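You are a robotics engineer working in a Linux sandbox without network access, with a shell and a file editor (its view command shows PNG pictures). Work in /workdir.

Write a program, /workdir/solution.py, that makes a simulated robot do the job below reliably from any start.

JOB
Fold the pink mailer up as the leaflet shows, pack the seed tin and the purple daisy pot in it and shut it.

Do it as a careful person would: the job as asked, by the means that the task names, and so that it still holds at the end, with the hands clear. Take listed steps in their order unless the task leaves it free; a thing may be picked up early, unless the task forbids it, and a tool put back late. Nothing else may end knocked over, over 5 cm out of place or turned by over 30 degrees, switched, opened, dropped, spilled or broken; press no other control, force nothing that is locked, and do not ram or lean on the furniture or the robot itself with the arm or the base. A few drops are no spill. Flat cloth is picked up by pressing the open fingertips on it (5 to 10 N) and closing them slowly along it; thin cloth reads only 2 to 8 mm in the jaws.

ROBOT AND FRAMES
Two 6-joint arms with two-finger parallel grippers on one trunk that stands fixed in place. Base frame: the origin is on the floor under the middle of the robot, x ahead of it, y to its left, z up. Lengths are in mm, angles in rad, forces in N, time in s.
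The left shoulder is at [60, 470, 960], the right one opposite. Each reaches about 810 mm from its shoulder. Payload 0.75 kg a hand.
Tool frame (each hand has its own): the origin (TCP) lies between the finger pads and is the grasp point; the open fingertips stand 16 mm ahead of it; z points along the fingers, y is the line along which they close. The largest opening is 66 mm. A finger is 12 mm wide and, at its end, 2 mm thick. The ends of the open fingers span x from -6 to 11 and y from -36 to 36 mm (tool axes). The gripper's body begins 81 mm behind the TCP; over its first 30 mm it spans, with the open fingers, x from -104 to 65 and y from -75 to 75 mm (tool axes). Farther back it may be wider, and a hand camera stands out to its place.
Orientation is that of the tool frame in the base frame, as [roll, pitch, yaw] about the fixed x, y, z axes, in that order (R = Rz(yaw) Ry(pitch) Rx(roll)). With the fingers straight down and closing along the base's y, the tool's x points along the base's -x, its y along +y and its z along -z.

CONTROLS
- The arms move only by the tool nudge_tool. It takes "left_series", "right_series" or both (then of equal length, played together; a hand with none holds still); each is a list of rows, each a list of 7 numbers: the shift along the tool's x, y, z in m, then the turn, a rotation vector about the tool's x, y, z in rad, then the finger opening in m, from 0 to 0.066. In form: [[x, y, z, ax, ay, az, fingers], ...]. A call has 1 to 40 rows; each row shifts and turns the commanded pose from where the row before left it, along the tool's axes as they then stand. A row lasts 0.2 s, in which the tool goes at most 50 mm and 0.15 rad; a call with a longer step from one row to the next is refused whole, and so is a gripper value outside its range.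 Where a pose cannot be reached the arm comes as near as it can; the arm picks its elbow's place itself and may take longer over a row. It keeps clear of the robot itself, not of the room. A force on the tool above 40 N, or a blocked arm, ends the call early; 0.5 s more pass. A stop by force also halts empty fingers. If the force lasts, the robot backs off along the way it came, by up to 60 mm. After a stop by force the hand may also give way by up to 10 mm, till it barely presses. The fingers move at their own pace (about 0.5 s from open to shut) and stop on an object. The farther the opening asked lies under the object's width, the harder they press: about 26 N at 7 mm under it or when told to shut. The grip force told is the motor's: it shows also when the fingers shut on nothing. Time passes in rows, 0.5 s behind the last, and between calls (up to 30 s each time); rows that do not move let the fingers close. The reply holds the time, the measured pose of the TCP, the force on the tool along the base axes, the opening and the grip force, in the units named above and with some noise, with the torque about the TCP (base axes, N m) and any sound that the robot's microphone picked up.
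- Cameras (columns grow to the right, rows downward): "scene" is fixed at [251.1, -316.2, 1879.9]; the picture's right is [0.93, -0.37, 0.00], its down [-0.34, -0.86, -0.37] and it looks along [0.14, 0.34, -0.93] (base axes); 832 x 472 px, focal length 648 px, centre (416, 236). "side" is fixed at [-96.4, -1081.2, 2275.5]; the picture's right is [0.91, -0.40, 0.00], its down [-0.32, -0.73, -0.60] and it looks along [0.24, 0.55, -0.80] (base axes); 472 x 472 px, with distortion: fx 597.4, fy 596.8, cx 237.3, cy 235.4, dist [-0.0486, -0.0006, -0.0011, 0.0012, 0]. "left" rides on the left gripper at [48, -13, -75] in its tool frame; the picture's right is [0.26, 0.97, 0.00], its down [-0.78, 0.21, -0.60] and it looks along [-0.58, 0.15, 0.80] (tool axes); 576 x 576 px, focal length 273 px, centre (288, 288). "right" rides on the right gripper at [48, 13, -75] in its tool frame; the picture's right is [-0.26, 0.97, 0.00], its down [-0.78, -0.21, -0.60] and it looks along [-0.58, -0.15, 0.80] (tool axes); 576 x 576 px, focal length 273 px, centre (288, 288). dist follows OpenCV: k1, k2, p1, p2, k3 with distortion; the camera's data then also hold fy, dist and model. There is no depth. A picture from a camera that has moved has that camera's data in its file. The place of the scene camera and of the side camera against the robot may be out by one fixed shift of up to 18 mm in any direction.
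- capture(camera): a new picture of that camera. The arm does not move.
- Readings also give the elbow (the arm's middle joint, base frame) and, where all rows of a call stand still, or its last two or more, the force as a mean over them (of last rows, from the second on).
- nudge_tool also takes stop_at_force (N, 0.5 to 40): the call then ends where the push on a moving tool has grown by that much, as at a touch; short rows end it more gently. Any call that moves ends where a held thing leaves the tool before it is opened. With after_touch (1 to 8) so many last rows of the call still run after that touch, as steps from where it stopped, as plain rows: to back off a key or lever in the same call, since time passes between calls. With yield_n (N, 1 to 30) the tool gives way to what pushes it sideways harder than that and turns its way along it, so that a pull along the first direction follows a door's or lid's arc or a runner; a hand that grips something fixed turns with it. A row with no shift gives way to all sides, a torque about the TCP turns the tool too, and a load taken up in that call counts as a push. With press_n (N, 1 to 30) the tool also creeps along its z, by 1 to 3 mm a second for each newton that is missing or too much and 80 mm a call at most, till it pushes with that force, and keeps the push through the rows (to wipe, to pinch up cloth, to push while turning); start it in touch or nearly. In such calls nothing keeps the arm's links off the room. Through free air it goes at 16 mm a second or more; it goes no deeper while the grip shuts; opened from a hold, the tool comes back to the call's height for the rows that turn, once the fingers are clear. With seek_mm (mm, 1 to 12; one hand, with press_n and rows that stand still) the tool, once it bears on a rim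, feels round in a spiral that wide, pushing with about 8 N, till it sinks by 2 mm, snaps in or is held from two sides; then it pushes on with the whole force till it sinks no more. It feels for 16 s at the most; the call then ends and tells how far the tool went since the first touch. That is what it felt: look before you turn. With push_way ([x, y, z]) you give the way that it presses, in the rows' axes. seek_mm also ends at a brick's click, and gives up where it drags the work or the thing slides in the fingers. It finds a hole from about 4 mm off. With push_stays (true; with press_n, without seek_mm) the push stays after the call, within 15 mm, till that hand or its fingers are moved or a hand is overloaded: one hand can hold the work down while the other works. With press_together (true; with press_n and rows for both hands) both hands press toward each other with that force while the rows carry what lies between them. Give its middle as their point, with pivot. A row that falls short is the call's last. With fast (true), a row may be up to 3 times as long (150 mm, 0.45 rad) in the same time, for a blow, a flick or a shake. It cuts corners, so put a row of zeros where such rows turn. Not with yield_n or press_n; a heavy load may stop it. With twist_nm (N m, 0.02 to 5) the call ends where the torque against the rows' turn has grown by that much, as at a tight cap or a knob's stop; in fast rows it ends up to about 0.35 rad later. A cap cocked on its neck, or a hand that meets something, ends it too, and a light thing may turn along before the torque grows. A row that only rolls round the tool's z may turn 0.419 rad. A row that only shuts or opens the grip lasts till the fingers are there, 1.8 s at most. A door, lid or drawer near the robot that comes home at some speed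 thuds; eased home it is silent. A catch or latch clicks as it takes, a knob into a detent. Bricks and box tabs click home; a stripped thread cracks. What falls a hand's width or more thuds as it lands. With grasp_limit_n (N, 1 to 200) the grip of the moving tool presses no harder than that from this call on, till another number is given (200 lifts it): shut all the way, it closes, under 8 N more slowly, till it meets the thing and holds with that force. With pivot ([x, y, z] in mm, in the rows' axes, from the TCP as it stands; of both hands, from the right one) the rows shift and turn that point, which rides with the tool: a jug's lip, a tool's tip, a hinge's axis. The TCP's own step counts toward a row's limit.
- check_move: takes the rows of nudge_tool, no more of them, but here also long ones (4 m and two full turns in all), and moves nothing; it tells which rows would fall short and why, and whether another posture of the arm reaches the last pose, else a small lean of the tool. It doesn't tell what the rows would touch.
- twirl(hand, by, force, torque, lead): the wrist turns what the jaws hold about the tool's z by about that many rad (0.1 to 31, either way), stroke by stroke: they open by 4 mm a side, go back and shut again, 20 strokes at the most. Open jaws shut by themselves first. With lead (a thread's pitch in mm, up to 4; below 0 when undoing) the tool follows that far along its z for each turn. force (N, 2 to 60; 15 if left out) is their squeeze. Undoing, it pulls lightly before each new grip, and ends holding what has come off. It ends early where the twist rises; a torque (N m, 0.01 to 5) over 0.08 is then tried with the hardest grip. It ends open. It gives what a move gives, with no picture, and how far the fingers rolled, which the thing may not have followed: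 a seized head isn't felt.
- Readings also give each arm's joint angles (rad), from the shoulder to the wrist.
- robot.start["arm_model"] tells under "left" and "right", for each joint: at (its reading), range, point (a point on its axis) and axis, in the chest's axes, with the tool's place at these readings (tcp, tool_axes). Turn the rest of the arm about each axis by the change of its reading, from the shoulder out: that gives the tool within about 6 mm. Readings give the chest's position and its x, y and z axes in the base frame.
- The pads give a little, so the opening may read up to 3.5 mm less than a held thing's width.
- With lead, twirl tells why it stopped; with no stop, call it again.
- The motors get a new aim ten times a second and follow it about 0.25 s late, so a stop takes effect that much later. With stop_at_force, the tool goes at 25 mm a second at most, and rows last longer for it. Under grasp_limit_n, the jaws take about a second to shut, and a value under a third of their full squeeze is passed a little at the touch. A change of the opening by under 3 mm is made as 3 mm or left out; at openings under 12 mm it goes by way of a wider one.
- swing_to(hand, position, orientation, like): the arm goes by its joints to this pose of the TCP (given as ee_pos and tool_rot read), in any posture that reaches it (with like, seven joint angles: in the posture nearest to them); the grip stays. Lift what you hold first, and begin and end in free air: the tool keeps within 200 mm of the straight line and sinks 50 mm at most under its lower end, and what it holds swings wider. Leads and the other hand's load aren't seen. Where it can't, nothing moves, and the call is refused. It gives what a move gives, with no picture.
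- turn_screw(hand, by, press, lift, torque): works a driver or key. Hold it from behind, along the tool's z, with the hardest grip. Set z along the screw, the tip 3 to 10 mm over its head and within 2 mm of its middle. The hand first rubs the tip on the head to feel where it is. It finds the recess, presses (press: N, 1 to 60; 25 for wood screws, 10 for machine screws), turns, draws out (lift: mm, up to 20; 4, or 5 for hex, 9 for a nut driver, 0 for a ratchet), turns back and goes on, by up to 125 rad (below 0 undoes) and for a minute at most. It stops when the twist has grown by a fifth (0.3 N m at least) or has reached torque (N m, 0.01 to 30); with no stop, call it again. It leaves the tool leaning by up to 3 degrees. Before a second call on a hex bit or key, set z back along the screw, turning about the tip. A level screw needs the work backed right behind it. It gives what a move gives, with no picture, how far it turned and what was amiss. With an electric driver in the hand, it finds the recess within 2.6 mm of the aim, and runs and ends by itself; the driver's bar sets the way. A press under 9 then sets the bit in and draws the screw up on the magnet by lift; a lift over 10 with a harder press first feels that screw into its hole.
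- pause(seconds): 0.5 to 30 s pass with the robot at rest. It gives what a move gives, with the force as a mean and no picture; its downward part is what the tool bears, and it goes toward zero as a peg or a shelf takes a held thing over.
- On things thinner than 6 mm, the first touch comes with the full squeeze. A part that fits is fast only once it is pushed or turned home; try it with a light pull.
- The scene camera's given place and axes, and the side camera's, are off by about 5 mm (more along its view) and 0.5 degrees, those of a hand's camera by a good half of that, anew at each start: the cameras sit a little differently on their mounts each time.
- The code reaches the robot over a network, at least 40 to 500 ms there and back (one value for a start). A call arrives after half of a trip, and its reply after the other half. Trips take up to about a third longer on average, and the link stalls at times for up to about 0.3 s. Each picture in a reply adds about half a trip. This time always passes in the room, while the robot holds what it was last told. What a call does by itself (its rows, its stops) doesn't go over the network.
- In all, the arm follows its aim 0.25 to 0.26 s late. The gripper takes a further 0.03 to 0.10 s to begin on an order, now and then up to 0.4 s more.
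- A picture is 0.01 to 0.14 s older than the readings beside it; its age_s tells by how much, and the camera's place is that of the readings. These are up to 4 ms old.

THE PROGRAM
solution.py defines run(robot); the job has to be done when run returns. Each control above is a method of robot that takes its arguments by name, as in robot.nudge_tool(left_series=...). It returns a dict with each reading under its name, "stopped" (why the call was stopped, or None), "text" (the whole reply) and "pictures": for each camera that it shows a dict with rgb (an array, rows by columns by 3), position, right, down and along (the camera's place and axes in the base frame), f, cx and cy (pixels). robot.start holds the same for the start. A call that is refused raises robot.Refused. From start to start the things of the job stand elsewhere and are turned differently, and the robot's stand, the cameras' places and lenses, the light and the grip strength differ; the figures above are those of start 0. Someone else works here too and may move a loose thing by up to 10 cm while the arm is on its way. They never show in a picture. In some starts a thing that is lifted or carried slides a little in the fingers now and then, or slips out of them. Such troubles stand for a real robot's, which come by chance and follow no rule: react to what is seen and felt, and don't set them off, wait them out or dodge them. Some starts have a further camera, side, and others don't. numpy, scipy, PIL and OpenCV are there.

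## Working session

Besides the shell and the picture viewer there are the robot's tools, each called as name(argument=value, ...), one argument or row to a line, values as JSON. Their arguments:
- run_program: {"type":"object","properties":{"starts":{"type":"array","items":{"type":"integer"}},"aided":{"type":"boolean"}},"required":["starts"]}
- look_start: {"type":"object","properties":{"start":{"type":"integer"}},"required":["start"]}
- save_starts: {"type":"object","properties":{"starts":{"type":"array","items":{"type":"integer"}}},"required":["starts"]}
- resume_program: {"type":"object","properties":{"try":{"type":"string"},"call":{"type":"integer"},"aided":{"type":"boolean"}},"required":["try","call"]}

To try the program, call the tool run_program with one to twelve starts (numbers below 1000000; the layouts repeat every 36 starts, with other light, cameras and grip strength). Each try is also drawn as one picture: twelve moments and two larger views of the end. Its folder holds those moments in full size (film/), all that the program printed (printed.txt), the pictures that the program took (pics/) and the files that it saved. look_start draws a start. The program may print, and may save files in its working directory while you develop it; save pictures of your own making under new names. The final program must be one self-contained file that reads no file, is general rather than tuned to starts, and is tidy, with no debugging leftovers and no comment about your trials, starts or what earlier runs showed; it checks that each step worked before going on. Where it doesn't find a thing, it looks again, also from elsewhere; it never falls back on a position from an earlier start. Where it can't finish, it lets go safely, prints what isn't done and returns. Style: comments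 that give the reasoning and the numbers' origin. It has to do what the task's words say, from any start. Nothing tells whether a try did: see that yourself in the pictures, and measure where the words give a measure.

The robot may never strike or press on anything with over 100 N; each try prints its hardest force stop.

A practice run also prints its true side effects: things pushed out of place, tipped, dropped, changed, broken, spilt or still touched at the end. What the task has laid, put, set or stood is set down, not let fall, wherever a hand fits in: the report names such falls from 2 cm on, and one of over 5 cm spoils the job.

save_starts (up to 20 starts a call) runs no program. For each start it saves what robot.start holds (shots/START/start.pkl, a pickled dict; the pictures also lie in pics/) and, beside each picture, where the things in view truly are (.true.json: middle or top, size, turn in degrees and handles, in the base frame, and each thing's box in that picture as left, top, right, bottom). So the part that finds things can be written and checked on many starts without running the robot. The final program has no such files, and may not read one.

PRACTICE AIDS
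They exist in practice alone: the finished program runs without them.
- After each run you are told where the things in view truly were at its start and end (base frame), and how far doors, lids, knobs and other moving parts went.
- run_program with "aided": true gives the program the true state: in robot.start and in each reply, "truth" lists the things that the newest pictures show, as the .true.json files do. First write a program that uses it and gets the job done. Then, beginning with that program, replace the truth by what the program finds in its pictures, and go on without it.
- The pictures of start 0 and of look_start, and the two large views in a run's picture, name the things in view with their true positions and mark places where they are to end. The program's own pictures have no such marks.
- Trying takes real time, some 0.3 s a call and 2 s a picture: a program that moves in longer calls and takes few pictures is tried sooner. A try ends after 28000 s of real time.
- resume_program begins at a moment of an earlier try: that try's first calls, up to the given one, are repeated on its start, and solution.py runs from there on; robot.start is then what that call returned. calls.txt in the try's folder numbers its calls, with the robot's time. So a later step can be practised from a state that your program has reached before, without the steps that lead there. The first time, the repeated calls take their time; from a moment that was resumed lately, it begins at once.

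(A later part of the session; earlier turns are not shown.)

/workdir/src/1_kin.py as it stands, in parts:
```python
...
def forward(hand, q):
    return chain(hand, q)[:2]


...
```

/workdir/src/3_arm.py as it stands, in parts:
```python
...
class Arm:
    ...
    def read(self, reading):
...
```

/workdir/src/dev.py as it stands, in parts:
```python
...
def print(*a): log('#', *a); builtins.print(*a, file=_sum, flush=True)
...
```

```bash
cd /workdir; sed -n '1,400p' runs/062_start21/out.txt | cut -c1-170 | head -150
```

```text
-- find the mailer
1 survey.travel |l [413 277 321] e[0 0 7] F[2 -1 -2] box(344,71,1,t0)
3 survey.travel |r [413 -278 315] e[0 0 1] F[-6 -2 -2] box(344,71,1,t0)
6 survey.travel |l [64 143 177] e[1 -1 -1] F[1 -1 3] box(4,-17,1,t0)
7 SIGHT left True [344.6  64.1   1.8] [ 0.1  0.   0.   1.2 -0.5 -3.3]
8 survey.travel |l [-13 102 196] e[1 1 -1] F[5 -4 -1] box(-1,7,-1,t0)
9 SIGHT left True [344.1  66.7   1.4] [-0.   0.  -0.1  1.  -0.2 -3.8]
11 survey.travel |l [-42 12 214] e[-2 -1 2] F[-2 4 0] box(-0,5,-1,t0)
12 SIGHT left True [341.9  68.2   1. ] [-0.1 -0.1 -0.   0.9  0.1 -4.1]
13 survey.travel |l [-4 163 155] e[-1 1 1] F[-4 0 2] box(2,3,-0,t0)
14 SIGHT left True [341.7  67.9   0.8] [-0.  -0.1 -0.1  0.8  0.2 -4.2]
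16 survey.travel |l [90 139 179] e[2 2 -2] F[-6 2 0] box(2,3,0,t0)
17 SIGHT left True [340.8  68.2   0.8] [-0.  -0.1  0.   0.9  0.2 -4.3]
18 survey.travel |l [28 96 210] e[-2 0 1] F[7 -5 1] box(3,3,0,t0)
19 SIGHT left True [340.8  67.9   0.8] [ 0.  -0.1  0.   0.9  0.1 -4.2]
20 survey.travel |l [74 189 313] e[1 -1 0] F[1 -1 -3] box(3,3,0,t0)
21 survey.travel |r [60 -146 181] e[-1 -1 2] F[-6 -6 0] box(3,3,-0,t0)
22 SIGHT right True [342.   68.6   1. ] [ 1.1  0.5  0.2 -3.6  0.1 -0.1]
23 survey.travel |r [-18 -96 197] e[1 2 0] F[6 7 -1] box(2,3,-0,t0)
24 SIGHT right True [341.6  68.3   0.9] [ 1.1  0.5  0.2 -3.4  0.4 -0.2]
25 survey.travel |r [-39 -9 210] e[1 0 -2] F[-2 -9 -1] box(2,3,-0,t0)
26 SIGHT right True [341.3  67.6   0.9] [ 0.9  0.1  0.3 -3.4  0.8 -0.3]
27 survey.travel |r [-12 -160 153] e[-2 1 -1] F[1 1 2] box(3,4,-0,t0)
28 SIGHT right True [341.3  67.7   0.9] [ 0.9  0.2  0.2 -3.3  0.8 -0.3]
29 survey.travel |r [86 -141 178] e[2 -3 -2] F[-10 -6 0] box(3,4,-0,t0)
30 SIGHT right True [341.1  67.3   0.9] [ 0.9  0.   0.3 -3.4  0.8 -0.3]
31 survey.travel |r [30 -95 212] e[2 0 4] F[4 5 -2] box(3,4,-0,t0)
32 SIGHT right True [341.   67.2   0.9] [ 0.9  0.   0.4 -3.4  0.8 -0.3]
33 survey.travel |r [68 -345 313] e[1 1 -1] F[1 0 -4] box(3,4,0,t0)
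# c34 find the mailer [344  71   1]
#    cal [ 0.1 -0.1 -0.1  0.9  0.1 -4.1] [ 0.9  0.   0.4 -3.4  0.8 -0.3] 12 err [-2.7 -4.1 -0.1]
-- find the seed tin
37 THING seed tin [ 460. -129.] [460.0, -129.0, 749.0]
# c37 find the seed tin [344  71   1]
-- find the purple daisy pot
40 THING purple daisy pot [ 611. -109.] [611.0, -109.0, 758.0]
# c40 find the purple daisy pot [344  71   1]
-- move the purple daisy pot aside
# c40 move the purple daisy pot aside [344  71   1]
-- move the seed tin aside
41 THING seed tin [ 460. -129.] [460.0, -129.0, 749.0]
42 pick.travel |r [118 -194 62] e[2 4 2] F[-6 -5 0] box(3,4,-0,t0)
47 THING seed tin [ 460. -129.] [460.0, -129.0, 749.0]
48 park.pick |r [117 -198 27] e[1 0 1] F[0 0 3] box(3,4,-0,t0)
52 park.pick |r [116 -200 8] e[0 -2 1] F[0 0 2] box(3,4,-0,t0)
53 park.pick |r [116 -200 7] e[0 -2 0] F[-1 -1 4] w49.0 box(3,4,-0,t0)
54 park |r [211 -284 23] e[0 -6 -2] F[-8 -4 1] w49.0 box(3,4,-0,t0)
58 park.set_down |r [209 -279 14] e[-2 -1 0] F[-3 -3 2] w49.0 box(3,4,-0,t0)
59 park.set_down |r [210 -279 7] e[-1 0 4] F[-8 -5 9] w49.1 box(3,4,-0,t0)
60 park.set_down |r [210 -278 4] e[0 0 1] F[-1 -1 2] w57.1 box(3,4,-0,t0)
61 park.set_down~ |r [211 -279 49] e[0 -1 0] F[0 0 -5] w57.1 box(3,4,-0,t0)
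62 park.set_down |r [211 -280 71] e[0 -1 -1] F[1 0 -5] w57.1 box(3,4,-0,t0)
64 THING seed tin [ 556. -205.] [556.0, -205.0, 749.0]
# c64 move the seed tin aside [344  71   1]
-- draw the blank into reach
65 press.travel |l [-5 0 37] e[0 0 2] F[-2 4 3] box(3,4,0,t0)
66 slide.press |l [-8 2 8] e[-3 2 -3] F[1 0 2] box(3,4,0,t0)
70 slide.press~ |l [-7 1 4] e[-2 1 -1] F[-2 2 15] box(3,4,0,t0)
71 slide.press |l [-7 1 4] e[-2 1 -1] F[-2 1 18] box(3,4,0,t0)
75 LOOK [343.8  71.2   1. ] 
77 slide~ |l [-11 -13 4] e[7 4 -1] F[0 11 17] box(-2,-10,1,t0)
78 slide~ |l [-23 -32 4] e[8 4 -1] F[0 10 15] box(-13,-28,0,t0)
79 slide |l [-27 -39 4] e[10 6 -1] F[-1 8 16] box(-17,-35,1,t0)
80 slide.release~ |l [-36 -49 23] e[1 -4 3] F[4 -6 -4] box(-19,-37,1,t0)
81 slide.release |l [-37 -47 38] e[0 -3 3] F[1 -3 -4] box(-19,-37,1,t0)
85 LOOK [325.7  33.3   1.7] 
86 press.travel |l [-5 1 33] e[0 1 -2] F[-3 5 1]
87 slide.press |l [-5 -1 12] e[0 -1 1] F[0 -1 2]
88 slide.press~ |l [-3 0 4] e[2 0 -1] F[1 -1 14]
89 slide.press |l [-3 0 4] e[2 0 -1] F[-1 2 13]
92 LOOK [325.8  33.4   1.7] 
93 slide |l [-16 -1 4] e[0 2 -1] F[2 -5 2] box(-11,-2,-0,t0)
94 slide.release~ |l [-16 -2 19] e[0 1 -1] F[3 -4 -4] box(-11,-2,-0,t0)
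95 slide.release |l [-17 -2 34] e[-1 1 -1] F[0 -1 -4] box(-11,-2,-0,t0)
99 LOOK [315.   31.3   1.4] 
# c99 draw the blank into reach [315  31   1]
-- prise up a lid wing
100 press.travel |r [168 -38 35] e[-2 2 0] F[-6 -5 2]
101 prise_wing.press |r [167 -37 13] e[-3 3 2] F[-5 -4 4]
105 prise_wing.press~ |r [167 -38 4] e[-3 2 -1] F[-4 -3 8]
106 prise_wing.press |r [167 -38 3] e[-3 2 -2] F[-1 0 15]
109 LOOK [314.9  31.3   1.5] 
110 prise.travel |l [184 136 45] e[2 -2 0] F[-7 5 1]
111 prise_wing.prise |l [184 137 10] e[2 0 4] F[1 -1 3]
115 prise_wing.prise~ |l [181 136 1] e[-1 2 1] F[-7 6 11]
116 prise_wing.prise |l [181 136 0] e[-1 2 0] F[-8 5 17]
117 prise_wing.prise |l [180 124 0] e[-2 -5 0] F[-9 17 13]
118 prise_wing.prise~ |l [180 123 8] e[-2 -4 -3] F[5 4 -4] LW=8
119 prise_wing.prise~ |l [180 114 32] e[-2 0 -5] F[-3 8 1] LW=34
120 prise_wing.prise~ |l [181 96 49] e[-1 8 -6] F[-12 14 11] box(2,-0,-1,t0) LW=59
121 prise_wing.prise |l [185 138 48] e[3 3 1] F[10 -7 -3] box(2,-0,-1,t0) LW=28
125 LOOK [317.   31.2   0.7] LW=28
# c125 prise up a lid wing [317  31   1] LW=28
-- raise the back wall
126 press.release~ |r [167 -37 4] e[-1 1 -1] F[-5 -2 5]
127 press.release |r [169 -37 35] e[0 1 0] F[7 6 -5]
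131 LOOK [317.3  31.7   1. ] 
132 press.travel |r [-16 -29 36] e[-1 1 1] F[-1 -5 3]
133 raise_back.press |r [-17 -29 11] e[-2 1 0] F[-2 -5 3]
135 raise_back.press~ |r [-13 -30 4] e[2 0 -1] F[0 1 7]
136 raise_back.press |r [-13 -31 4] e[2 -1 -1] F[0 0 14]
139 LOOK [317.2  31.4   0.9] 
140 grip.travel |l [194 146 56] e[2 2 -2] F[-7 1 3] w40.0
141 raise_back.grip |l [178 106 28] e[0 4 3] F[-8 6 8] w39.8
142 grip.pinch |l [178 102 26] e[0 1 1] F[-9 7 8] w2.0 LW=36
143 raise_back~ |l [164 104 62] e[0 0 -1] F[9 -5 -7] w1.8 back=17 lid=3 LW=32
144 raise_back~ |l [141 106 91] e[2 0 -2] F[8 -4 -7] w1.8 back=34 lid=6 LW=26
145 raise_back~ |l [109 108 113] e[2 1 -1] F[7 -3 -6] w1.8 back=54 LW=20
146 raise_back~ |l [75 110 124] e[6 1 -1] F[6 -2 -6] w1.8 back=71 LW=14
147 raise_back~ |l [72 110 125] e[2 1 0] F[-2 1 3] w1.8 back=74
148 raise_back~ |l [108 109 114] e[1 1 0] F[-4 2 2] w1.8 back=56 lid=3 LW=20
149 raise_back |l [136 107 96] e[0 0 0] F[-4 2 3] w1.8 back=39 LW=25
150 raise_back.back_off |l [136 107 95] e[0 1 -1] F[-5 2 3] w33.8 back=32 lid=1
151 raise_back.back_off |l [136 153 125] e[2 -1 2] F[5 -2 -5] w33.8 LW=27
152 raise_back.release~ |r [-12 -29 5] e[3 1 0] F[-2 -3 4]
153 raise_back.release |r [-13 -32 36] e[2 -2 1] F[3 5 -6]
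158 LOOK [318.   32.    0.7] back=32 LW=27
# c158 raise the back wall [318  32   1] back=32
-- slide the mailer out
159 press.travel |r [-18 1 90] e[2 1 0] F[-4 -10 0]
160 hold_floor.press |r [-6 1 12] e[2 1 1] F[-4 -8 1]
164 hold_floor.press~ |r [-8 -3 4] e[0 -3 -1] F[-3 -8 13]
165 hold_floor.press |r [-8 -2 4] e[0 -2 -1] F[1 0 18]
168 LOOK [318.   32.2   0.6] 
170 slide~ |r [4 2 3] e[-6 3 -2] F[-9 -7 15] box(12,5,0,t0)
171 slide~ |r [25 3 3] e[-8 5 -2] F[-10 -6 13] box(33,6,1,t0) back=29
172 slide~ |r [52 0 3] e[-5 3 -2] F[-6 -2 13] box(60,4,-0,t0)
173 slide |r [54 0 3] e[-3 3 -2] F[5 9 15] box(62,3,-0,t0)
174 slide.release~ |r [52 -5 28] e[-2 -1 2] F[6 12 -3] box(61,3,-0,t0)
175 slide.release |r [44 -4 93] e[-1 -1 3] F[0 -1 -4] box(61,3,-0,t0)
179 LOOK [379.   35.7   0.7] 
# c179 slide the mailer out [379  36   1] back=29
-- fold the back wall
180 press.travel |r [-10 -143 36] e[0 -1 1] F[-3 -3 3]
181 hold_side.press |r [-10 -142 12] e[0 0 1] F[-4 -3 3]
182 hold_side.press~ |r [-10 -142 4] e[0 0 -1] F[-3 -3 10]
183 hold_side.press |r [-9 -142 4] e[1 0 -1] F[-1 -1 29]
186 LOOK [379.   35.6   0.6] 
187 grip.travel |l [176 148 109] e[0 0 -2] F[-10 1 2] w43.7
188 overfold_back.grip |l [162 105 79] e[1 -1 0] F[1 0 2] w43.7
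189 grip.pinch |l [161 105 78] e[0 -1 -1] F[-2 1 3] w2.0 back=27
190 overfold_back~ |l [144 104 100] e[1 -2 1] F[9 -4 -4] w1.8 back=38 LW=24
191 overfold_back~ |l [105 107 123] e[1 -1 -1] F[9 -4 -2] w1.8 back=60 LW=18
192 overfold_back~ |l [62 109 133] e[3 0 1] F[7 -5 0] w1.8 back=80 lid=3 LW=10
193 overfold_back~ |l [37 110 133] e[2 0 2] F[7 -5 0] w2.0 back=93 LW=6
194 overfold_back~ |l [14 110 129] e[2 0 3] F[5 -3 3] w2.0 back=103 LW=3
195 overfold_back~ |l [-9 110 120] e[2 0 5] F[0 2 10] w2.0 back=116 LW=-1
196 overfold_back |l [-21 109 111] e[0 -1 2] F[-5 7 15] w2.0 back=125 lid=-1 LW=-3
197 overfold_back.release~ |r [-9 -141 4] e[1 1 -1] F[0 0 11] back=128 lid=-4
198 overfold_back.release |r [-13 -142 36] e[-3 0 1] F[4 4 -5] box(2,-1,-0,t0)
```

```bash
cd /workdir; sed -n '151,290p' runs/062_start21/out.txt | cut -c1-170; grep -n "side\b" runs/060_start21/out.txt | head -0; grep -n -A14 "def lift_front\|def front_prise\|def prise" dev/c_steps.py | head -80
```

```text
199 overfold_back.travel |r [50 -53 61] e[-1 2 -1] F[-9 -6 2] box(2,-1,-1,t0) back=130 lid=-6
200 overfold_back~ |r [33 -56 48] e[-1 -1 -2] F[11 7 -4] box(2,-1,-1,t0)
201 overfold_back |r [25 -59 39] e[-2 -4 -5] F[11 6 -4] box(2,-1,-1,t0)
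202 overfold_back~ |l [-35 108 97] e[0 -1 0] F[0 0 7] w2.0 |r [21 -60 35] e[3 -5 -1] F[10 6 -1] box(2,-2,-1,t0) back=136 LBE=-2 RBE=-2
203 overfold_back~ |l [-46 109 85] e[3 -1 3] F[-1 2 7] w2.0 |r [18 -61 31] e[6 -6 2] F[8 4 12] box(2,-2,-1,t0) back=141 lid=0 LBE=-8 LW=-1 RBE=-8
204 overfold_back |l [-49 109 81] e[3 -1 3] F[2 -2 4] w2.0 |r [17 -61 29] e[6 -6 2] F[0 0 13] box(2,-2,-1,t0) back=144 LBE=-14 RBE=-14
205 overfold_back.back_off |l [-51 109 78] e[1 -1 1] F[0 0 0] w29.9 box(2,-2,-1,t0) LBE=-18 LW=8 RBE=-18
206 overfold_back.back_off |l [-72 153 101] e[3 -3 2] F[1 -2 -6] w29.9 box(2,-2,-1,t0) back=146 RBE=-21
207 overfold_back |r [15 -60 26] e[7 -5 6] F[2 -1 20] box(2,-2,-1,t0) back=148 RBE=-26
208 overfold_back~ |r [21 -57 41] e[3 -2 4] F[-7 -5 3] box(-6,1,-3,t0) back=123 RBE=-10
209 overfold_back~ |r [49 -55 52] e[-1 0 1] F[-10 -6 2] box(-10,1,-4,t0) back=86
210 overfold_back |r [81 -80 71] e[0 0 5] F[-3 -1 -2] box(-10,1,-4,t0)
215 LOOK [369.   36.7  -3.4] back=86 lid=-0 LW=8
# c215 fold the back wall [369  37  -3] back=86 LBE=-10 LW=8 RBE=-10
-- square the mailer
216 press.travel |r [-22 0 91] e[-2 0 1] F[-5 -13 0] LBE=-10
217 hold_floor.press |r [-6 2 9] e[2 2 -2] F[-2 -5 0]
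221 hold_floor.press~ |r [-8 -2 3] e[0 -2 -2] F[-2 -6 12]
222 hold_floor.press |r [-8 -2 3] e[0 -2 -2] F[-1 -1 16]
225 LOOK [369.   36.6  -3.5] 
226 slide~ |r [13 -15 4] e[6 -9 -1] F[2 8 4] box(18,-12,0,t0) back=83
227 slide |r [13 -16 4] e[7 -10 -1] F[7 7 4] box(19,-12,0,t0)
228 slide.release~ |r [5 -10 25] e[1 -4 -2] F[3 5 -3] box(19,-12,0,t0)
229 slide.release |r [-4 -8 90] e[2 -2 0] F[1 0 -5] box(19,-12,0,t0)
233 LOOK [386.7  23.   -3.1] 
# c233 square the mailer [387  23  -3] back=83
-- prise up the front wall
234 press.travel |r [-9 -143 40] e[1 -1 5] F[0 0 3]
235 hold_side.press |r [-14 -145 10] e[-4 -3 -1] F[-3 -3 4]
238 hold_side.press~ |r [-9 -143 4] e[1 -1 -1] F[0 0 11]
239 hold_side.press |r [-7 -144 3] e[3 -2 -2] F[-3 -2 31]
242 LOOK [387.   23.1  -3.3] 
243 prise.travel |l [-128 -60 47] e[-1 2 2] F[-4 8 2]
244 prise_front.prise |l [-129 -61 4] e[-1 1 -2] F[-1 2 2]
248 prise_front.prise~ |l [-122 -65 -1] e[2 -3 -1] F[-4 7 3]
249 prise_front.prise |l [-122 -65 -1] e[2 -3 -1] F[-4 6 8]
250 prise_front.prise |l [-118 -63 -1] e[0 -1 0] F[-16 8 8] box(5,-1,-1,t0)
251 prise_front.prise~ |l [-112 -60 10] e[5 2 -3] F[-6 -4 -7] box(13,-3,-4,t0) front=10
252 prise_front.prise~ |l [-72 -49 41] e[30 13 -2] F[1 -1 -5] box(14,-3,-4,t0) front=0
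253 prise_front.prise~ |l [-62 -56 55] e[10 6 -7] F[-6 10 2] box(14,-3,-4,t0)
254 prise_front.prise |l [-121 -65 53] e[-2 -3 0] F[6 -10 -3] box(14,-3,-4,t0)
258 LOOK [400.5  18.9  -7.7] front=0
259 prise.travel |l [-128 -65 46] e[-1 -3 1] F[-4 9 2]
260 prise_front.prise |l [-129 -62 6] e[-2 0 0] F[0 0 2]
262 prise_front.prise~ |l [-123 -61 -1] e[1 1 -1] F[0 -1 6]
263 prise_front.prise |l [-123 -61 -1] e[1 1 -1] F[1 -2 12]
264 prise_front.prise |l [-118 -61 -1] e[0 1 0] F[-21 12 14] box(3,-1,-1,t0)
265 prise_front.prise~ |l [-97 -50 7] e[20 12 -6] F[-2 -2 -7] box(35,-13,-11,t0) front=7
266 prise_front.prise~ |l [-77 -48 42] e[25 14 -1] F[-2 2 -1] box(35,-13,-11,t0) front=1
267 prise_front.prise~ |l [-64 -53 54] e[8 9 -8] F[-7 9 1] box(35,-13,-11,t0)
268 prise_front.prise |l [-121 -62 52] e[-3 0 -2] F[7 -10 -2] box(35,-13,-11,t0)
272 LOOK [433.    1.5 -19. ] front=1
273 prise.travel |l [-124 -66 45] e[3 -4 0] F[-7 8 0]
274 prise_front.prise |l [-124 -64 10] e[3 -2 4] F[1 -1 2]
278 prise_front.prise~ |l [-122 -59 -1] e[2 3 -1] F[-8 7 4]
279 prise_front.prise |l [-122 -59 -1] e[2 3 -1] F[-3 3 10]
280 prise_front.prise |l [-113 -57 -1] e[5 5 0] F[-19 9 9] box(12,-4,-4,t0) back=82
281 prise_front.prise~ |l [-100 -50 10] e[17 12 -4] F[-1 -2 -7] box(31,-12,-11,t0) front=10
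282 prise_front.prise~ |l [-81 -45 42] e[20 17 -1] F[-7 6 1] box(31,-12,-11,t0) front=1
283 prise_front.prise~ |l [-63 -54 56] e[8 8 -5] F[-10 8 1] box(31,-12,-11,t0)
284 prise_front.prise |l [-118 -65 51] e[0 -3 -2] F[8 -8 -3] box(31,-12,-11,t0)
288 LOOK [457.9 -20.  -30.1] front=1
289 prise.travel |l [-126 -63 46] e[1 -1 1] F[-8 4 1]
290 prise_front.prise |l [-128 -61 6] e[0 1 0] F[0 0 2]
291 prise_front.prise~ |l [-121 -60 0] e[3 2 0] F[0 0 2]
292 prise_front.prise |l [-121 -60 -1] e[3 2 -1] F[-5 2 6]
293 prise_front.prise |l [-113 -56 -1] e[5 6 0] F[-18 4 6] box(11,-4,-4,t0)
294 prise_front.prise~ |l [-109 -54 8] e[7 8 -5] F[-1 -2 -7] box(16,-6,-6,t0) front=9
295 prise_front.prise~ |l [-97 -56 38] e[4 6 -5] F[-15 6 0] box(16,-6,-6,t0) front=37
296 prise_front.prise~ |l [-73 -59 55] e[-2 3 -7] F[-16 6 3] box(16,-6,-6,t0) front=66
297 prise_front.prise |l [-119 -61 52] e[-1 1 -2] F[10 -7 -2] box(16,-6,-6,t0) front=32
301 LOOK [468.7 -33.6 -35.9] front=32
# c301 prise up the front wall [469 -34 -36] front=32
-- fold the front wall
302 overfold_front.travel |l [-120 -63 72] e[-1 -1 3] F[-9 4 1]
303 overfold_front |l [-122 -60 18] e[-3 2 -1] F[-1 1 2]
307 overfold_front~ |l [-103 -60 21] e[1 2 -2] F[-13 4 3] front=37
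308 overfold_front~ |l [-93 -59 30] e[1 3 -4] F[-14 5 2] front=50
309 overfold_front |l [-87 -60 35] e[1 2 -4] F[-15 5 2] front=56
# trying again to fold the front wall: the left arm cannot reach [-25.6 -59.5  71.6] None
310 recover |l [-61 -60 40] e[1 2 -4] F[-5 1 -1]
311 recover.back_off |l [-68 -61 125] e[2 -2 0] F[13 -5 -2] front=31
312 recover.release~ |r [-28 -125 4] e[3 2 -1] F[1 0 11]
313 recover.release |r [-29 -126 36] e[3 1 1] F[2 5 -6]
318 LOOK [468.7 -33.5 -36.1] front=31 back=81 lid=-0 tuck=0 LO=-0 LT=0 LI=0 LFE=0 LBE=-10 LW=8 RO=-0 RT=1 RI=-0 RFE=1 RBE=-10 RW=0
319 press.travel |r [-10 -141 35] e[0 1 0] F[0 -4 3]
320 hold_side.press |r [-10 -142 12] e[0 0 1] F[0 -3 4]
321 hold_side.press~ |r [-9 -142 4] e[1 0 -1] F[0 -3 10]
322 hold_side.press |r [-10 -141 3] e[0 1 -2] F[0 -2 28]
325 LOOK [468.7 -33.6 -35.9] 
326 overfold_front.travel |l [-119 -64 68] e[0 -2 -1] F[-9 4 1]
327 overfold_front |l [-120 -64 21] e[-1 -2 2] F[0 0 2]
331 overfold_front~ |l [-105 -58 18] e[0 4 -4] F[-13 5 0] front=35
332 overfold_front~ |l [-94 -59 28] e[0 3 -6] F[-14 6 3] front=48
333 overfold_front |l [-88 -59 32] e[0 3 -8] F[-15 5 2] front=55
# trying again to fold the front wall: the left arm cannot reach [-25.6 -59.5  71.6] None
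334 recover |l [-62 -59 36] e[-1 3 -8] F[-10 5 0]
335 recover.back_off |l [-65 -61 127] e[4 -1 3] F[13 -6 -2] front=31
336 recover.release~ |r [-11 -139 4] e[-1 3 -1] F[1 3 10]
337 recover.release |r [-14 -141 34] e[-4 1 -1] F[0 4 -7]
342 LOOK [469.1 -34.  -35.8] front=31 back=81 lid=-0 tuck=0 LO=0 LT=0 LI=0 LFE=0 LBE=-10 LW=8 RO=-0 RT=1 RI=-0 RFE=1 RBE=-10 RW=0
343 press.travel |r [-11 -140 36] e[-1 2 1] F[-1 -3 3]
344 hold_side.press |r [-11 -140 12] e[-1 2 1] F[-1 -3 4]
348 hold_side.press~ |r [-8 -142 4] e[2 0 -1] F[0 -3 9]
349 hold_side.press |r [-8 -143 3] e[2 -1 -2] F[0 -3 27]
352 LOOK [469.  -33.9 -36.1] 
353 overfold_front.travel |l [-117 -62 67] e[2 0 -2] F[-9 4 0]
354 overfold_front |l [-115 -63 24] e[4 -1 5] F[1 0 2]
358 overfold_front~ |l [-103 -62 22] e[2 0 -1] F[-14 6 2] front=38
359 overfold_front~ |l [-94 -61 31] e[1 1 -3] F[-13 4 1] front=50
360 overfold_front |l [-87 -61 36] e[1 1 -3] F[-15 6 2] front=57
# trying again to fold the front wall: the left arm cannot reach [-25.6 -59.5  71.6] None
361 recover |l [-60 -61 41] e[1 1 -3] F[-10 5 0]
362 recover.back_off |l [-68 -59 123] e[2 1 -1] F[12 -5 -1] front=31
363 recover.release~ |r [-7 -141 4] e[2 1 -1] F[0 -2 11]
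364 recover.release |r [-9 -142 36] e[0 0 1] F[0 4 -7]
369 LOOK [469.1 -34.  -35.8] front=31 back=81 lid=-0 tuck=0 LO=0 LT=0 LI=0 LFE=0 LBE=-10 LW=8 RO=-0 RT=1 RI=-0 RFE=1 RBE=-10 RW=0
370 press.travel |r [-8 -139 38] e[2 3 3] F[-1 -5 3]
371 hold_side.press |r [-11 -139 12] e[-1 3 1] F[-1 -4 4]
375 hold_side.press~ |r [-10 -142 4] e[0 0 -1] F[0 -3 12]
376 hold_side.press |r [-10 -144 3] e[0 -2 -2] F[-2 -2 29]
379 LOOK [469.  -33.9 -36.1] 
380 overfold_front.travel |l [-119 -64 68] e[0 -2 -1] F[-9 4 1]
381 overfold_front |l [-119 -63 23] e[-1 -1 4] F[1 0 2]
385 overfold_front~ |l [-103 -61 21] e[2 1 -1] F[-13 4 2] front=38
386 overfold_front~ |l [-93 -60 31] e[1 2 -4] F[-13 5 0] front=50
387 overfold_front |l [-88 -61 35] e[0 1 -4] F[-15 6 1] front=56
# trying again to fold the front wall: the left arm cannot reach [-25.6 -59.5  71.6] None
# NOT DONE fold the front wall
```

```bash
cd /workdir; grep -n "^def \|^    def " dev/c_steps.py | head -50; grep -l -i "prise" dev/e*.py; grep -l "front=" runs/0[3-6]*/out.txt
```

```text
4:def arc(deg,r,off=0):
6:def mp(h,az,dip,roll=0): return pointing(az*SIDE[h],dip,roll*SIDE[h])
7:def mv(h,u,v,z): return vec(u,v*SIDE[h],z)
8:def hold(A,h,point,R,force=16,width=OPEN,tip=HEEL,z=2.5,up=25):
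11:def let_go(A,h,up=30):
13:def wing_goal(th,la,om,beta=15,w=None,at=(178,110),push=None):
16:def P1(th): return wing_goal(th,np.interp(th,[30,90],[0,-3]),np.interp(th,[0,90,130],[38,10,-2]))
17:def P2(th,F=0,w=None): return wing_goal(th,np.interp(th,[44,90,160],[0,-7,-10]),np.interp(th,[44,90,130],[25,10,-3]),32,w,(185,110),(0,0,-F))
19:def to_box(A,x,y,z=740): return A.from_base(vec(x,y,z),np.eye(3))[0]
20:def friction_lift(S,A,h,edge,out,R,goals):
25:def park(S,A):
29:def drag(S,A):
31:def wing(S,A):
33:    def W(a,r=56.5,F=8):
37:def back1(S,A):
42:def side_hold(S,A,h,u=-10,F=26): hold(A,h,(u,142*SIDE[h]),mp(h,-90,38,0),F); S.sync()
43:def back2(S,A):
49:def front(S,A):
51:    def W(a,r=64.2,F=8,off=0,w=None):
58:def ears(S,A,h):
66:def chain_point(h,o,t,r,off=0,panel='inner'):
69:def curl(S,A,h):
70:    def W(o,t,r=63.8,F=8,off=0,w=None):
77:def steps(S,A,*todo):
82:def swap(S,A,h,u=-10): let_go(A,OTHER[h],45); side_hold(S,A,h,u)
84:def axes_of(z,y):
87:def floor_hold(S,A,h,v=-35,F=24,u=-8,w=OPEN):
91:def back2(S,A):
95:    def B(th,off=4,F=0,r=50): return Goal(on_panel('back',{'back':th},54+r,-55,-off),pointing(125,45,-60),TIP,0,(0,0,-F))
103:def front1(S,A):
105:    def W(a,r=64.2,F=8,off=0,w=None):
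107:def pinch_over(S,A,h,panel,at,s,tilt,last=170):
112:    def P(a,r,off=2.4): a=np.radians(a); return c+r*(np.cos(a)*d+np.sin(a)*n)+off*(np.sin(a)*d-np.cos(a)*n)
113:    def G(a,r,off=2.4):
123:def ears(S,A,h):
runs/030_start21/out.txt
runs/031_start21/out.txt
runs/032_start21/out.txt
runs/033_start21/out.txt
runs/034_start21/out.txt
runs/035_start21/out.txt
runs/036_start21/out.txt
runs/037_start21/out.txt
runs/040_start21/out.txt
runs/041_start21/out.txt
runs/042_start21/out.txt
runs/043_start21/out.txt
runs/044_start21/out.txt
runs/045_start21/out.txt
runs/046_start21/out.txt
runs/047_start21/out.txt
runs/048_start21/out.txt
runs/049_start21/out.txt
runs/050_start21/out.txt
runs/051_start21/out.txt
runs/052_start21/out.txt
runs/053_start21/out.txt
runs/054_start21/out.txt
runs/055_start21/out.txt
runs/056_start21/out.txt
runs/057_start21/out.txt
runs/058_start21/out.txt
runs/059_start21/out.txt
runs/060_start21/out.txt
runs/062_start21/out.txt
```

```bash
cd /workdir; sed -n '8,10p;20,24p;49,57p;103,106p' dev/c_steps.py | cut -c1-330; for r in 030 031 032 033 034 035 036 037; do echo == $r; grep -n -i -B7 -A5 -m1 "front=" runs/${r}_start21/out.txt | cut -c1-150; done | head -90
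```

```text
def hold(A,h,point,R,force=16,width=OPEN,tip=HEEL,z=2.5,up=25):
    P=vec(*point,z); A.travel(h,Goal(P+(0,0,up),R,tip,width),[Goal(P)]); A.move({h:Goal(P+(0,0,7))},free=True)
    A.move({h:[Goal(P+(0,0,2.5)),Goal(push=(0,0,-force))]},step=3)
def friction_lift(S,A,h,edge,out,R,goals):
    """edge: point on the table at the card's edge; out: unit vector away from the card"""
    A.travel(h,Goal(edge+9*out+(0,0,45),R,pad_tip(SIDE[h]),OPEN),[Goal(edge)]+goals); A.move({h:Goal(edge+9*out+(0,0,6))},free=True); A.settle(h)
    A.move({h:[Goal(edge+6*out),Goal(push=(0,0,-10))]},step=3); S.show('table',[h]); z=vec(0,0,A.tip(h)[2])
    A.move({h:[Goal(edge+6*out+z,push=(0,0,-6)),Goal(edge+z,push=-11*out+(0,0,-6))]},step=3); S.show('edge',[h])
def front(S,A):
    v=-50
    def W(a,r=64.2,F=8,off=0,w=None):
        u,z=arc(a,r,off); fu,fz=arc(a,-F); return Goal((-54-u,v,z),push=(-fu,0,fz),width=w)
    G=[W(a) for a in (3,6,12,18,26,34,42,50,58)]
    friction_lift(S,A,L,vec(-118.2,v,0),vec(-1,0,0),pointing(0,80,-90),G); A.move({L:G}); S.show('58',[L])
    A.move({L:[W(66,60,4,2),W(74,55,0,2),W(82,50,0,2),W(90,48,0,2)]}); S.show('90',[L])
    for a0 in(90,126): A.move({L:[W(a,48,0,2,35) for a in range(a0+9,a0+37,9)]}); S.show(f'{a0+36}',[L])
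    A.move({L:[W(a,48,0,2) for a in range(150,69,-10)]+[Goal((-85,v,90))]}); S.capture(camera='scene'); S.show('done',[L]); S.sync()
def front1(S,A):
    v=-20; floor_hold(S,A,Rr,-35,18,u=5)
    def W(a,r=64.2,F=8,off=0,w=None):
        u,z=arc(a,r,off); fu,fz=arc(a,-F); return Goal((-54-u,v,z),push=(-fu,0,fz),width=w)
== 030
1--- back2
2:46 130 |l [-16.9 117.4 104.9] e[ 3.5  7.5 -3.7] F[-1  6 11] w2.0 box[-3  1  1] 1 0 front=1 back=124 lid=-2 LW=-3 RT=2 RFE=1
3-47 unheld |l [-20.8 114.4 103.8] e[-0.4  4.5 -4.9] F[-1  2  7] w2.0 box[-5 -2  1] 1 0 back=128 lid=-4 RT=1
4-49 touch |r [ 27.2 -59.1  40. ] e[ 0.5 -4.1 -3.5] F[10  7 -4] box[-2 -1  1] 0 0 lid=-5
5-50 both |l [-49.2 112.2  78.4] e[2.7 2.3 0.9] F[-1  5  8] w2.0 |r [ 17.7 -61.8  26.4] e[ 6.9 -6.8 -0.5] F[ 4  1 10] box[-9 -5  1] 0 0 back=140 lid=2
6-52 Loff |r [ 16.9 -61.9  25.1] e[ 6.  -6.9 -1.8] F[ 5  2 10] box[-9 -5  1] 0 0 back=142 lid=1 LBE=-11 LW=8 RBE=-12
7-56 162 |r [ 16.9 -61.5  22.7] e[ 9.2 -6.5  2. ] F[ 6  2 16] box[-9 -5  1] 0 0 back=145 LBE=-18 RBE=-18
== 031
1--- shift
2-65 dragged |r [29.5  7.5  0.7] e[ 6.3 -3.7 -4.3] F[ -9 -10   8] box[37  9  1] -1 0 back=81 LBE=-7 LW=8 RT=1 RFE=1 RBE=-7
3-[392.1  42.7 740. ]
4-CHECKPOINT shift 66
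5--- front
6-76 table |l [-123.5  -62.    -2.7] e[ 0.7 -0.  -2.7] F[-3  3 12] box[0 0 2] 0 0
7-77 edge |l [-116.8  -61.9   -2.3] e[1.4 0.1 0.4] F[-17  11  13] box[0 0 2] 0 0
8:78 58 |l [-98.1 -62.5  42.9] e[-13.3  -0.5  -6.3] F[-14  12   6] box[ 2 -1  3] 0 1 front=44 RO=1
9-79 90 |l [-54.5 -61.8  48.6] e[ 1.5  0.2 -1.4] F[-6 10  1] box[0 0 2] 0 0 front=18 RO=0
10-80 150 |l [-18.1 -58.2  16.2] e[ -6.4   3.8 -10.5] F[ 1 -2  3] w4.0 box[0 0 2] 0 0
11-81 156 |l [-16.6 -54.7   6.3] e[ -7.5   7.3 -15.9] F[-3  7  4] w4.0 box[0 0 2] 0 0
12-82 held |l [-16.1 -55.    5.6] e[ -6.9   7.  -16.6] F[-2  3  2] w4.0 box[0 0 2] 0 0
13-83 done |l [-80.2 -64.9 102.1] e[-0.2 -2.9  7.1] F[ 3 -6 -3] box[0 0 2] 0 0
== 032
1--- front2
2:93 60 |l [-90.  -59.9  33.4] e[-5.3  2.1 -8.2] F[-8 10  1] box[0 0 2] 0 0 front=51 back=81 LBE=-7 LW=8 RT=2 RFE=1 RBE=-7
3-94 90 |l [-66.6 -64.4  45.8] e[-11.2  -2.4  -4.8] F[-9 11  0] box[ 0 -1  5] 0 2 front=76 RO=2 RT=1 RFE=0
4-95 140 |l [-19.3 -64.2  36.9] e[-2.1 -2.2  2.8] F[ 2 -3 11] w14.2 box[1 0 2] 0 0 front=132 RO=0
5-96 156 |l [ -9.5 -64.2  33.5] e[ 0.1 -2.2 10.8] F[ 1  0 23] w14.4 box[1 0 1] 0 0 front=140 LFE=-4 RFE=-6
6-97 done |l [-77.3 -64.9  96.4] e[ 2.7 -2.9  1.4] F[ 0 -1 -4] box[1 0 2] 0 0 front=74 LFE=-1 RFE=-1
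7-99 end |l [-30.6 215.7 148.9] e[-0.6  0.7 -1.1] F[ 5 -3 -2] box[1 1 2] -1 0
== 033
1--- earsL
2:109 10 |l [ 53.  125.4  14.1] e[0.4 3.4 0.3] F[10 -3 -5] box[0 0 1] -0 0 front=74 back=81 LFE=-1 LBE=12 LW=8 RT=1 RFE=-1 RBE=-7
3-110 25 |l [ 42.8 123.5  15.8] e[0.9 3.7 0.3] F[ 9 -3 -4] box[0 0 1] -0 0 back=82 LBE=25
4-111 45 |l [ 30.9 118.4  16.6] e[ 1.7  5.9 -0.9] F[ 9 -1 -5] box[0 0 1] -0 0 back=83 LBE=41
5-112 70 |l [ 19.5 104.3  18. ] e[ 1.4  6.3 -1.3] F[ 7  0 -5] box[0 0 1] -0 0 LBE=65
6-113 95 |l [13.9 84.6 17.9] e[-0.2  4.4 -2.1] F[ 6 -2 -5] box[0 0 1] -0 0 LBE=92
7-114 120 |l [15.7 66.3 16.9] e[-2.2  4.1 -2.4] F[ 3 -2 -6] box[0 0 1] -0 0 back=81 LBE=116
== 034
1--- hold
2:153 held |r [-56.5 -31.3  46.5] e[-1.   0.7  0.1] F[ 0  1 13] w2.0 box[-1 -1  2] 0 0 front=89 back=78 LFE=101 LBE=101 LW=8 RT=1 RFE=-1 RBE=-7
3-CHECKPOINT hold 153
4--- nudge
5-158 table |l [-13.  224.5  -0.3] e[ 1.  -0.4 -0.3] F[-6  5 15] box[0 0 2] -0 0
6-159 edge |l [-13.2 220.8  -0.3] e[ 0.8  1.9 -0. ] F[-4 15  7] box[ 0 -1  2] -0 0 front=90
7-160 66 |l [-12.5 180.8  60.9] e[ 1.5  0.9 -1.1] F[-5  8  9] box[ 0 -2  2] -0 0 LT=7 LI=59
== 035
1--- roll
2:169 120 |l [-11.   38.   51.7] e[ 3.  -0.4  2.5] F[-3  2  3] w52.6 box[ 0 -2  1] -0 0 front=90 back=78 LO=90 LT=11 LI=106 LFE=101 LBE=101 LW=8 RT=1 
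3-CHECKPOINT r120 169
4-170 (90, 135) |l [-11.   41.9  47.3] e[ 3.  -2.8  8.4] F[-6  4 11] w44.8 |r [-55.3 -31.1  45.7] e[-0.3 -0.9 -0.7] F[ 1  1 16] w2.0 box[ 0 -3  1] -0 
5-   >> 171 stopped in row 2 (left hand): the held thing left the tool; the commanded pose is now the measured one
6-172 (90, 150) |l [-10.2  50.9  36.1] e[ 3.8 -2.4  5.4] F[-4  4  0] w32.6 |r [-55.  -31.5  46. ] e[ 0.  -1.3 -0.4] F[-3 -4  8] w2.0 box[ 1 -3  2] -0 
7-173 (90, 165) |l [-10.1  59.6  32. ] e[ 3.9 -4.1  7. ] F[-6  5  0] w23.0 |r [-54.9 -31.6  46. ] e[ 0.1 -1.4 -0.4] F[ 0 -1 11] w2.0 box[ 1 -3  2] -1 
== 036
1--- raise
2:169 up |l [-11.9  56.9 109. ] e[2.1 0.5 1.2] F[-4  3  3] box[ 0 -2  1] -0 0 front=90 back=78 LO=79 LT=9 LI=49 LFE=101 LBE=101 LW=8 RT=1 RFE=-1 RBE=-
3-170 off |l [-15.6 176.1  74.8] e[ 0.4 -1.4  2. ] F[0 0 2] box[ 0 -2  2] -0 0 LO=36 LT=1 LI=28
4-CHECKPOINT raise 170
5--- roll
6-174 up |l [-9.5 75.  86.3] e[ 4.5 -1.3  0.2] F[-3  3  2] w25.9 box[ 0 -2  1] -0 0 LO=89 LT=4 LI=35
7-CHECKPOINT up 174
== 037
1--- free
2:183 light |l [-7.5 76.3 30.4] e[ 6.5 -3.   4.5] F[ 0  0 10] w12.4 box[ 0 -2  1] -0 0 front=90 back=79 LO=90 LT=51 LI=122 LFE=90 LBE=90 LW=8 RT=1 RFE
3-187 free |l [-8.7 77.2 26.3] e[ 5.3 -2.   0.4] F[ 1 -1  5] w11.3 |r [ -31.7 -214.2  149.6] e[-1.7  0.8 -0.4] F[ 6  5 -3] box[ 0 -2  2] -0 0 front=85
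4-CHECKPOINT free 187
5--- back
6-190 wing |l [-9.1 77.5 25.3] e[ 4.9 -1.8 -0.6] F[0 1 4] w11.3 |r [ 75.  -98.4 108.8] e[ 1.2  1.6 -1.9] F[4 1 1] w2.0 box[ 0 -2  1] 1 0 lid=-1 LT=56 
7-191 back82 |l [-9.8 77.4 24.9] e[ 4.2 -1.9 -1. ] F[-1  2  5] w10.4 |r [ 69.2 -99.4 111.4] e[-0.2  0.6  0.1] F[ 8  3 -5] w1.8 box[-1 -3  2] -0 1 lid=
```

```bash
cd /workdir; python3 - <<'E'
import pickle,numpy as np
exec(open('src/1_kin.py').read())
T=pickle.load(open('runs/062_start21/trace.pkl','rb'))
for t in T:
    if t['n'] in (71,77,78,79,80,89,93,94,165,170,171,172,173,174,222,226,227,228):
        h='left' if t['n']<100 else 'right'; p,R,w=t['hands'][h]; Rb=t['frame'][0]@R; Ra=forward(h,t['q'][h])[1]
        yaw=lambda R:np.degrees(np.arctan2(R[1,1],R[0,1]))
        print(t['n'],t['tag'],'hand yaw %.1f aim %.1f box %.1f  tip dz %.2f'%(yaw(Rb),yaw(Ra),t['box'][1],66*Rb[2,1]))
E
```

```text
71 slide.press hand yaw 0.4 aim 0.9 box 1.0  tip dz -0.22
77 slide~ hand yaw 1.7 aim 0.5 box 1.7  tip dz -0.55
78 slide~ hand yaw 1.3 aim 0.1 box 1.3  tip dz -0.36
79 slide hand yaw 1.3 aim -0.2 box 1.7  tip dz -0.18
80 slide.release~ hand yaw -0.0 aim -0.2 box 1.7  tip dz 0.47
89 slide.press hand yaw 1.7 aim 1.7 box 1.7  tip dz 0.07
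93 slide hand yaw -0.5 aim 0.0 box 1.4  tip dz -0.01
94 slide.release~ hand yaw -0.2 aim 0.0 box 1.3  tip dz 0.20
165 hold_floor.press hand yaw -89.7 aim -89.3 box 0.6  tip dz 0.28
170 slide~ hand yaw -88.5 aim -89.5 box 1.0  tip dz 0.13
171 slide~ hand yaw -88.4 aim -89.7 box 1.4  tip dz 0.06
172 slide~ hand yaw -89.1 aim -90.0 box 0.6  tip dz 0.18
173 slide hand yaw -89.2 aim -90.0 box 0.4  tip dz -0.15
174 slide.release~ hand yaw -89.6 aim -90.0 box 0.6  tip dz -0.28
222 hold_floor.press hand yaw -93.6 aim -93.4 box -3.5  tip dz 0.31
226 slide~ hand yaw -90.5 aim -89.9 box -3.4  tip dz 1.02
227 slide hand yaw -91.2 aim -89.9 box -3.1  tip dz 0.47
228 slide.release~ hand yaw -90.0 aim -89.9 box -3.1  tip dz 0.18
```

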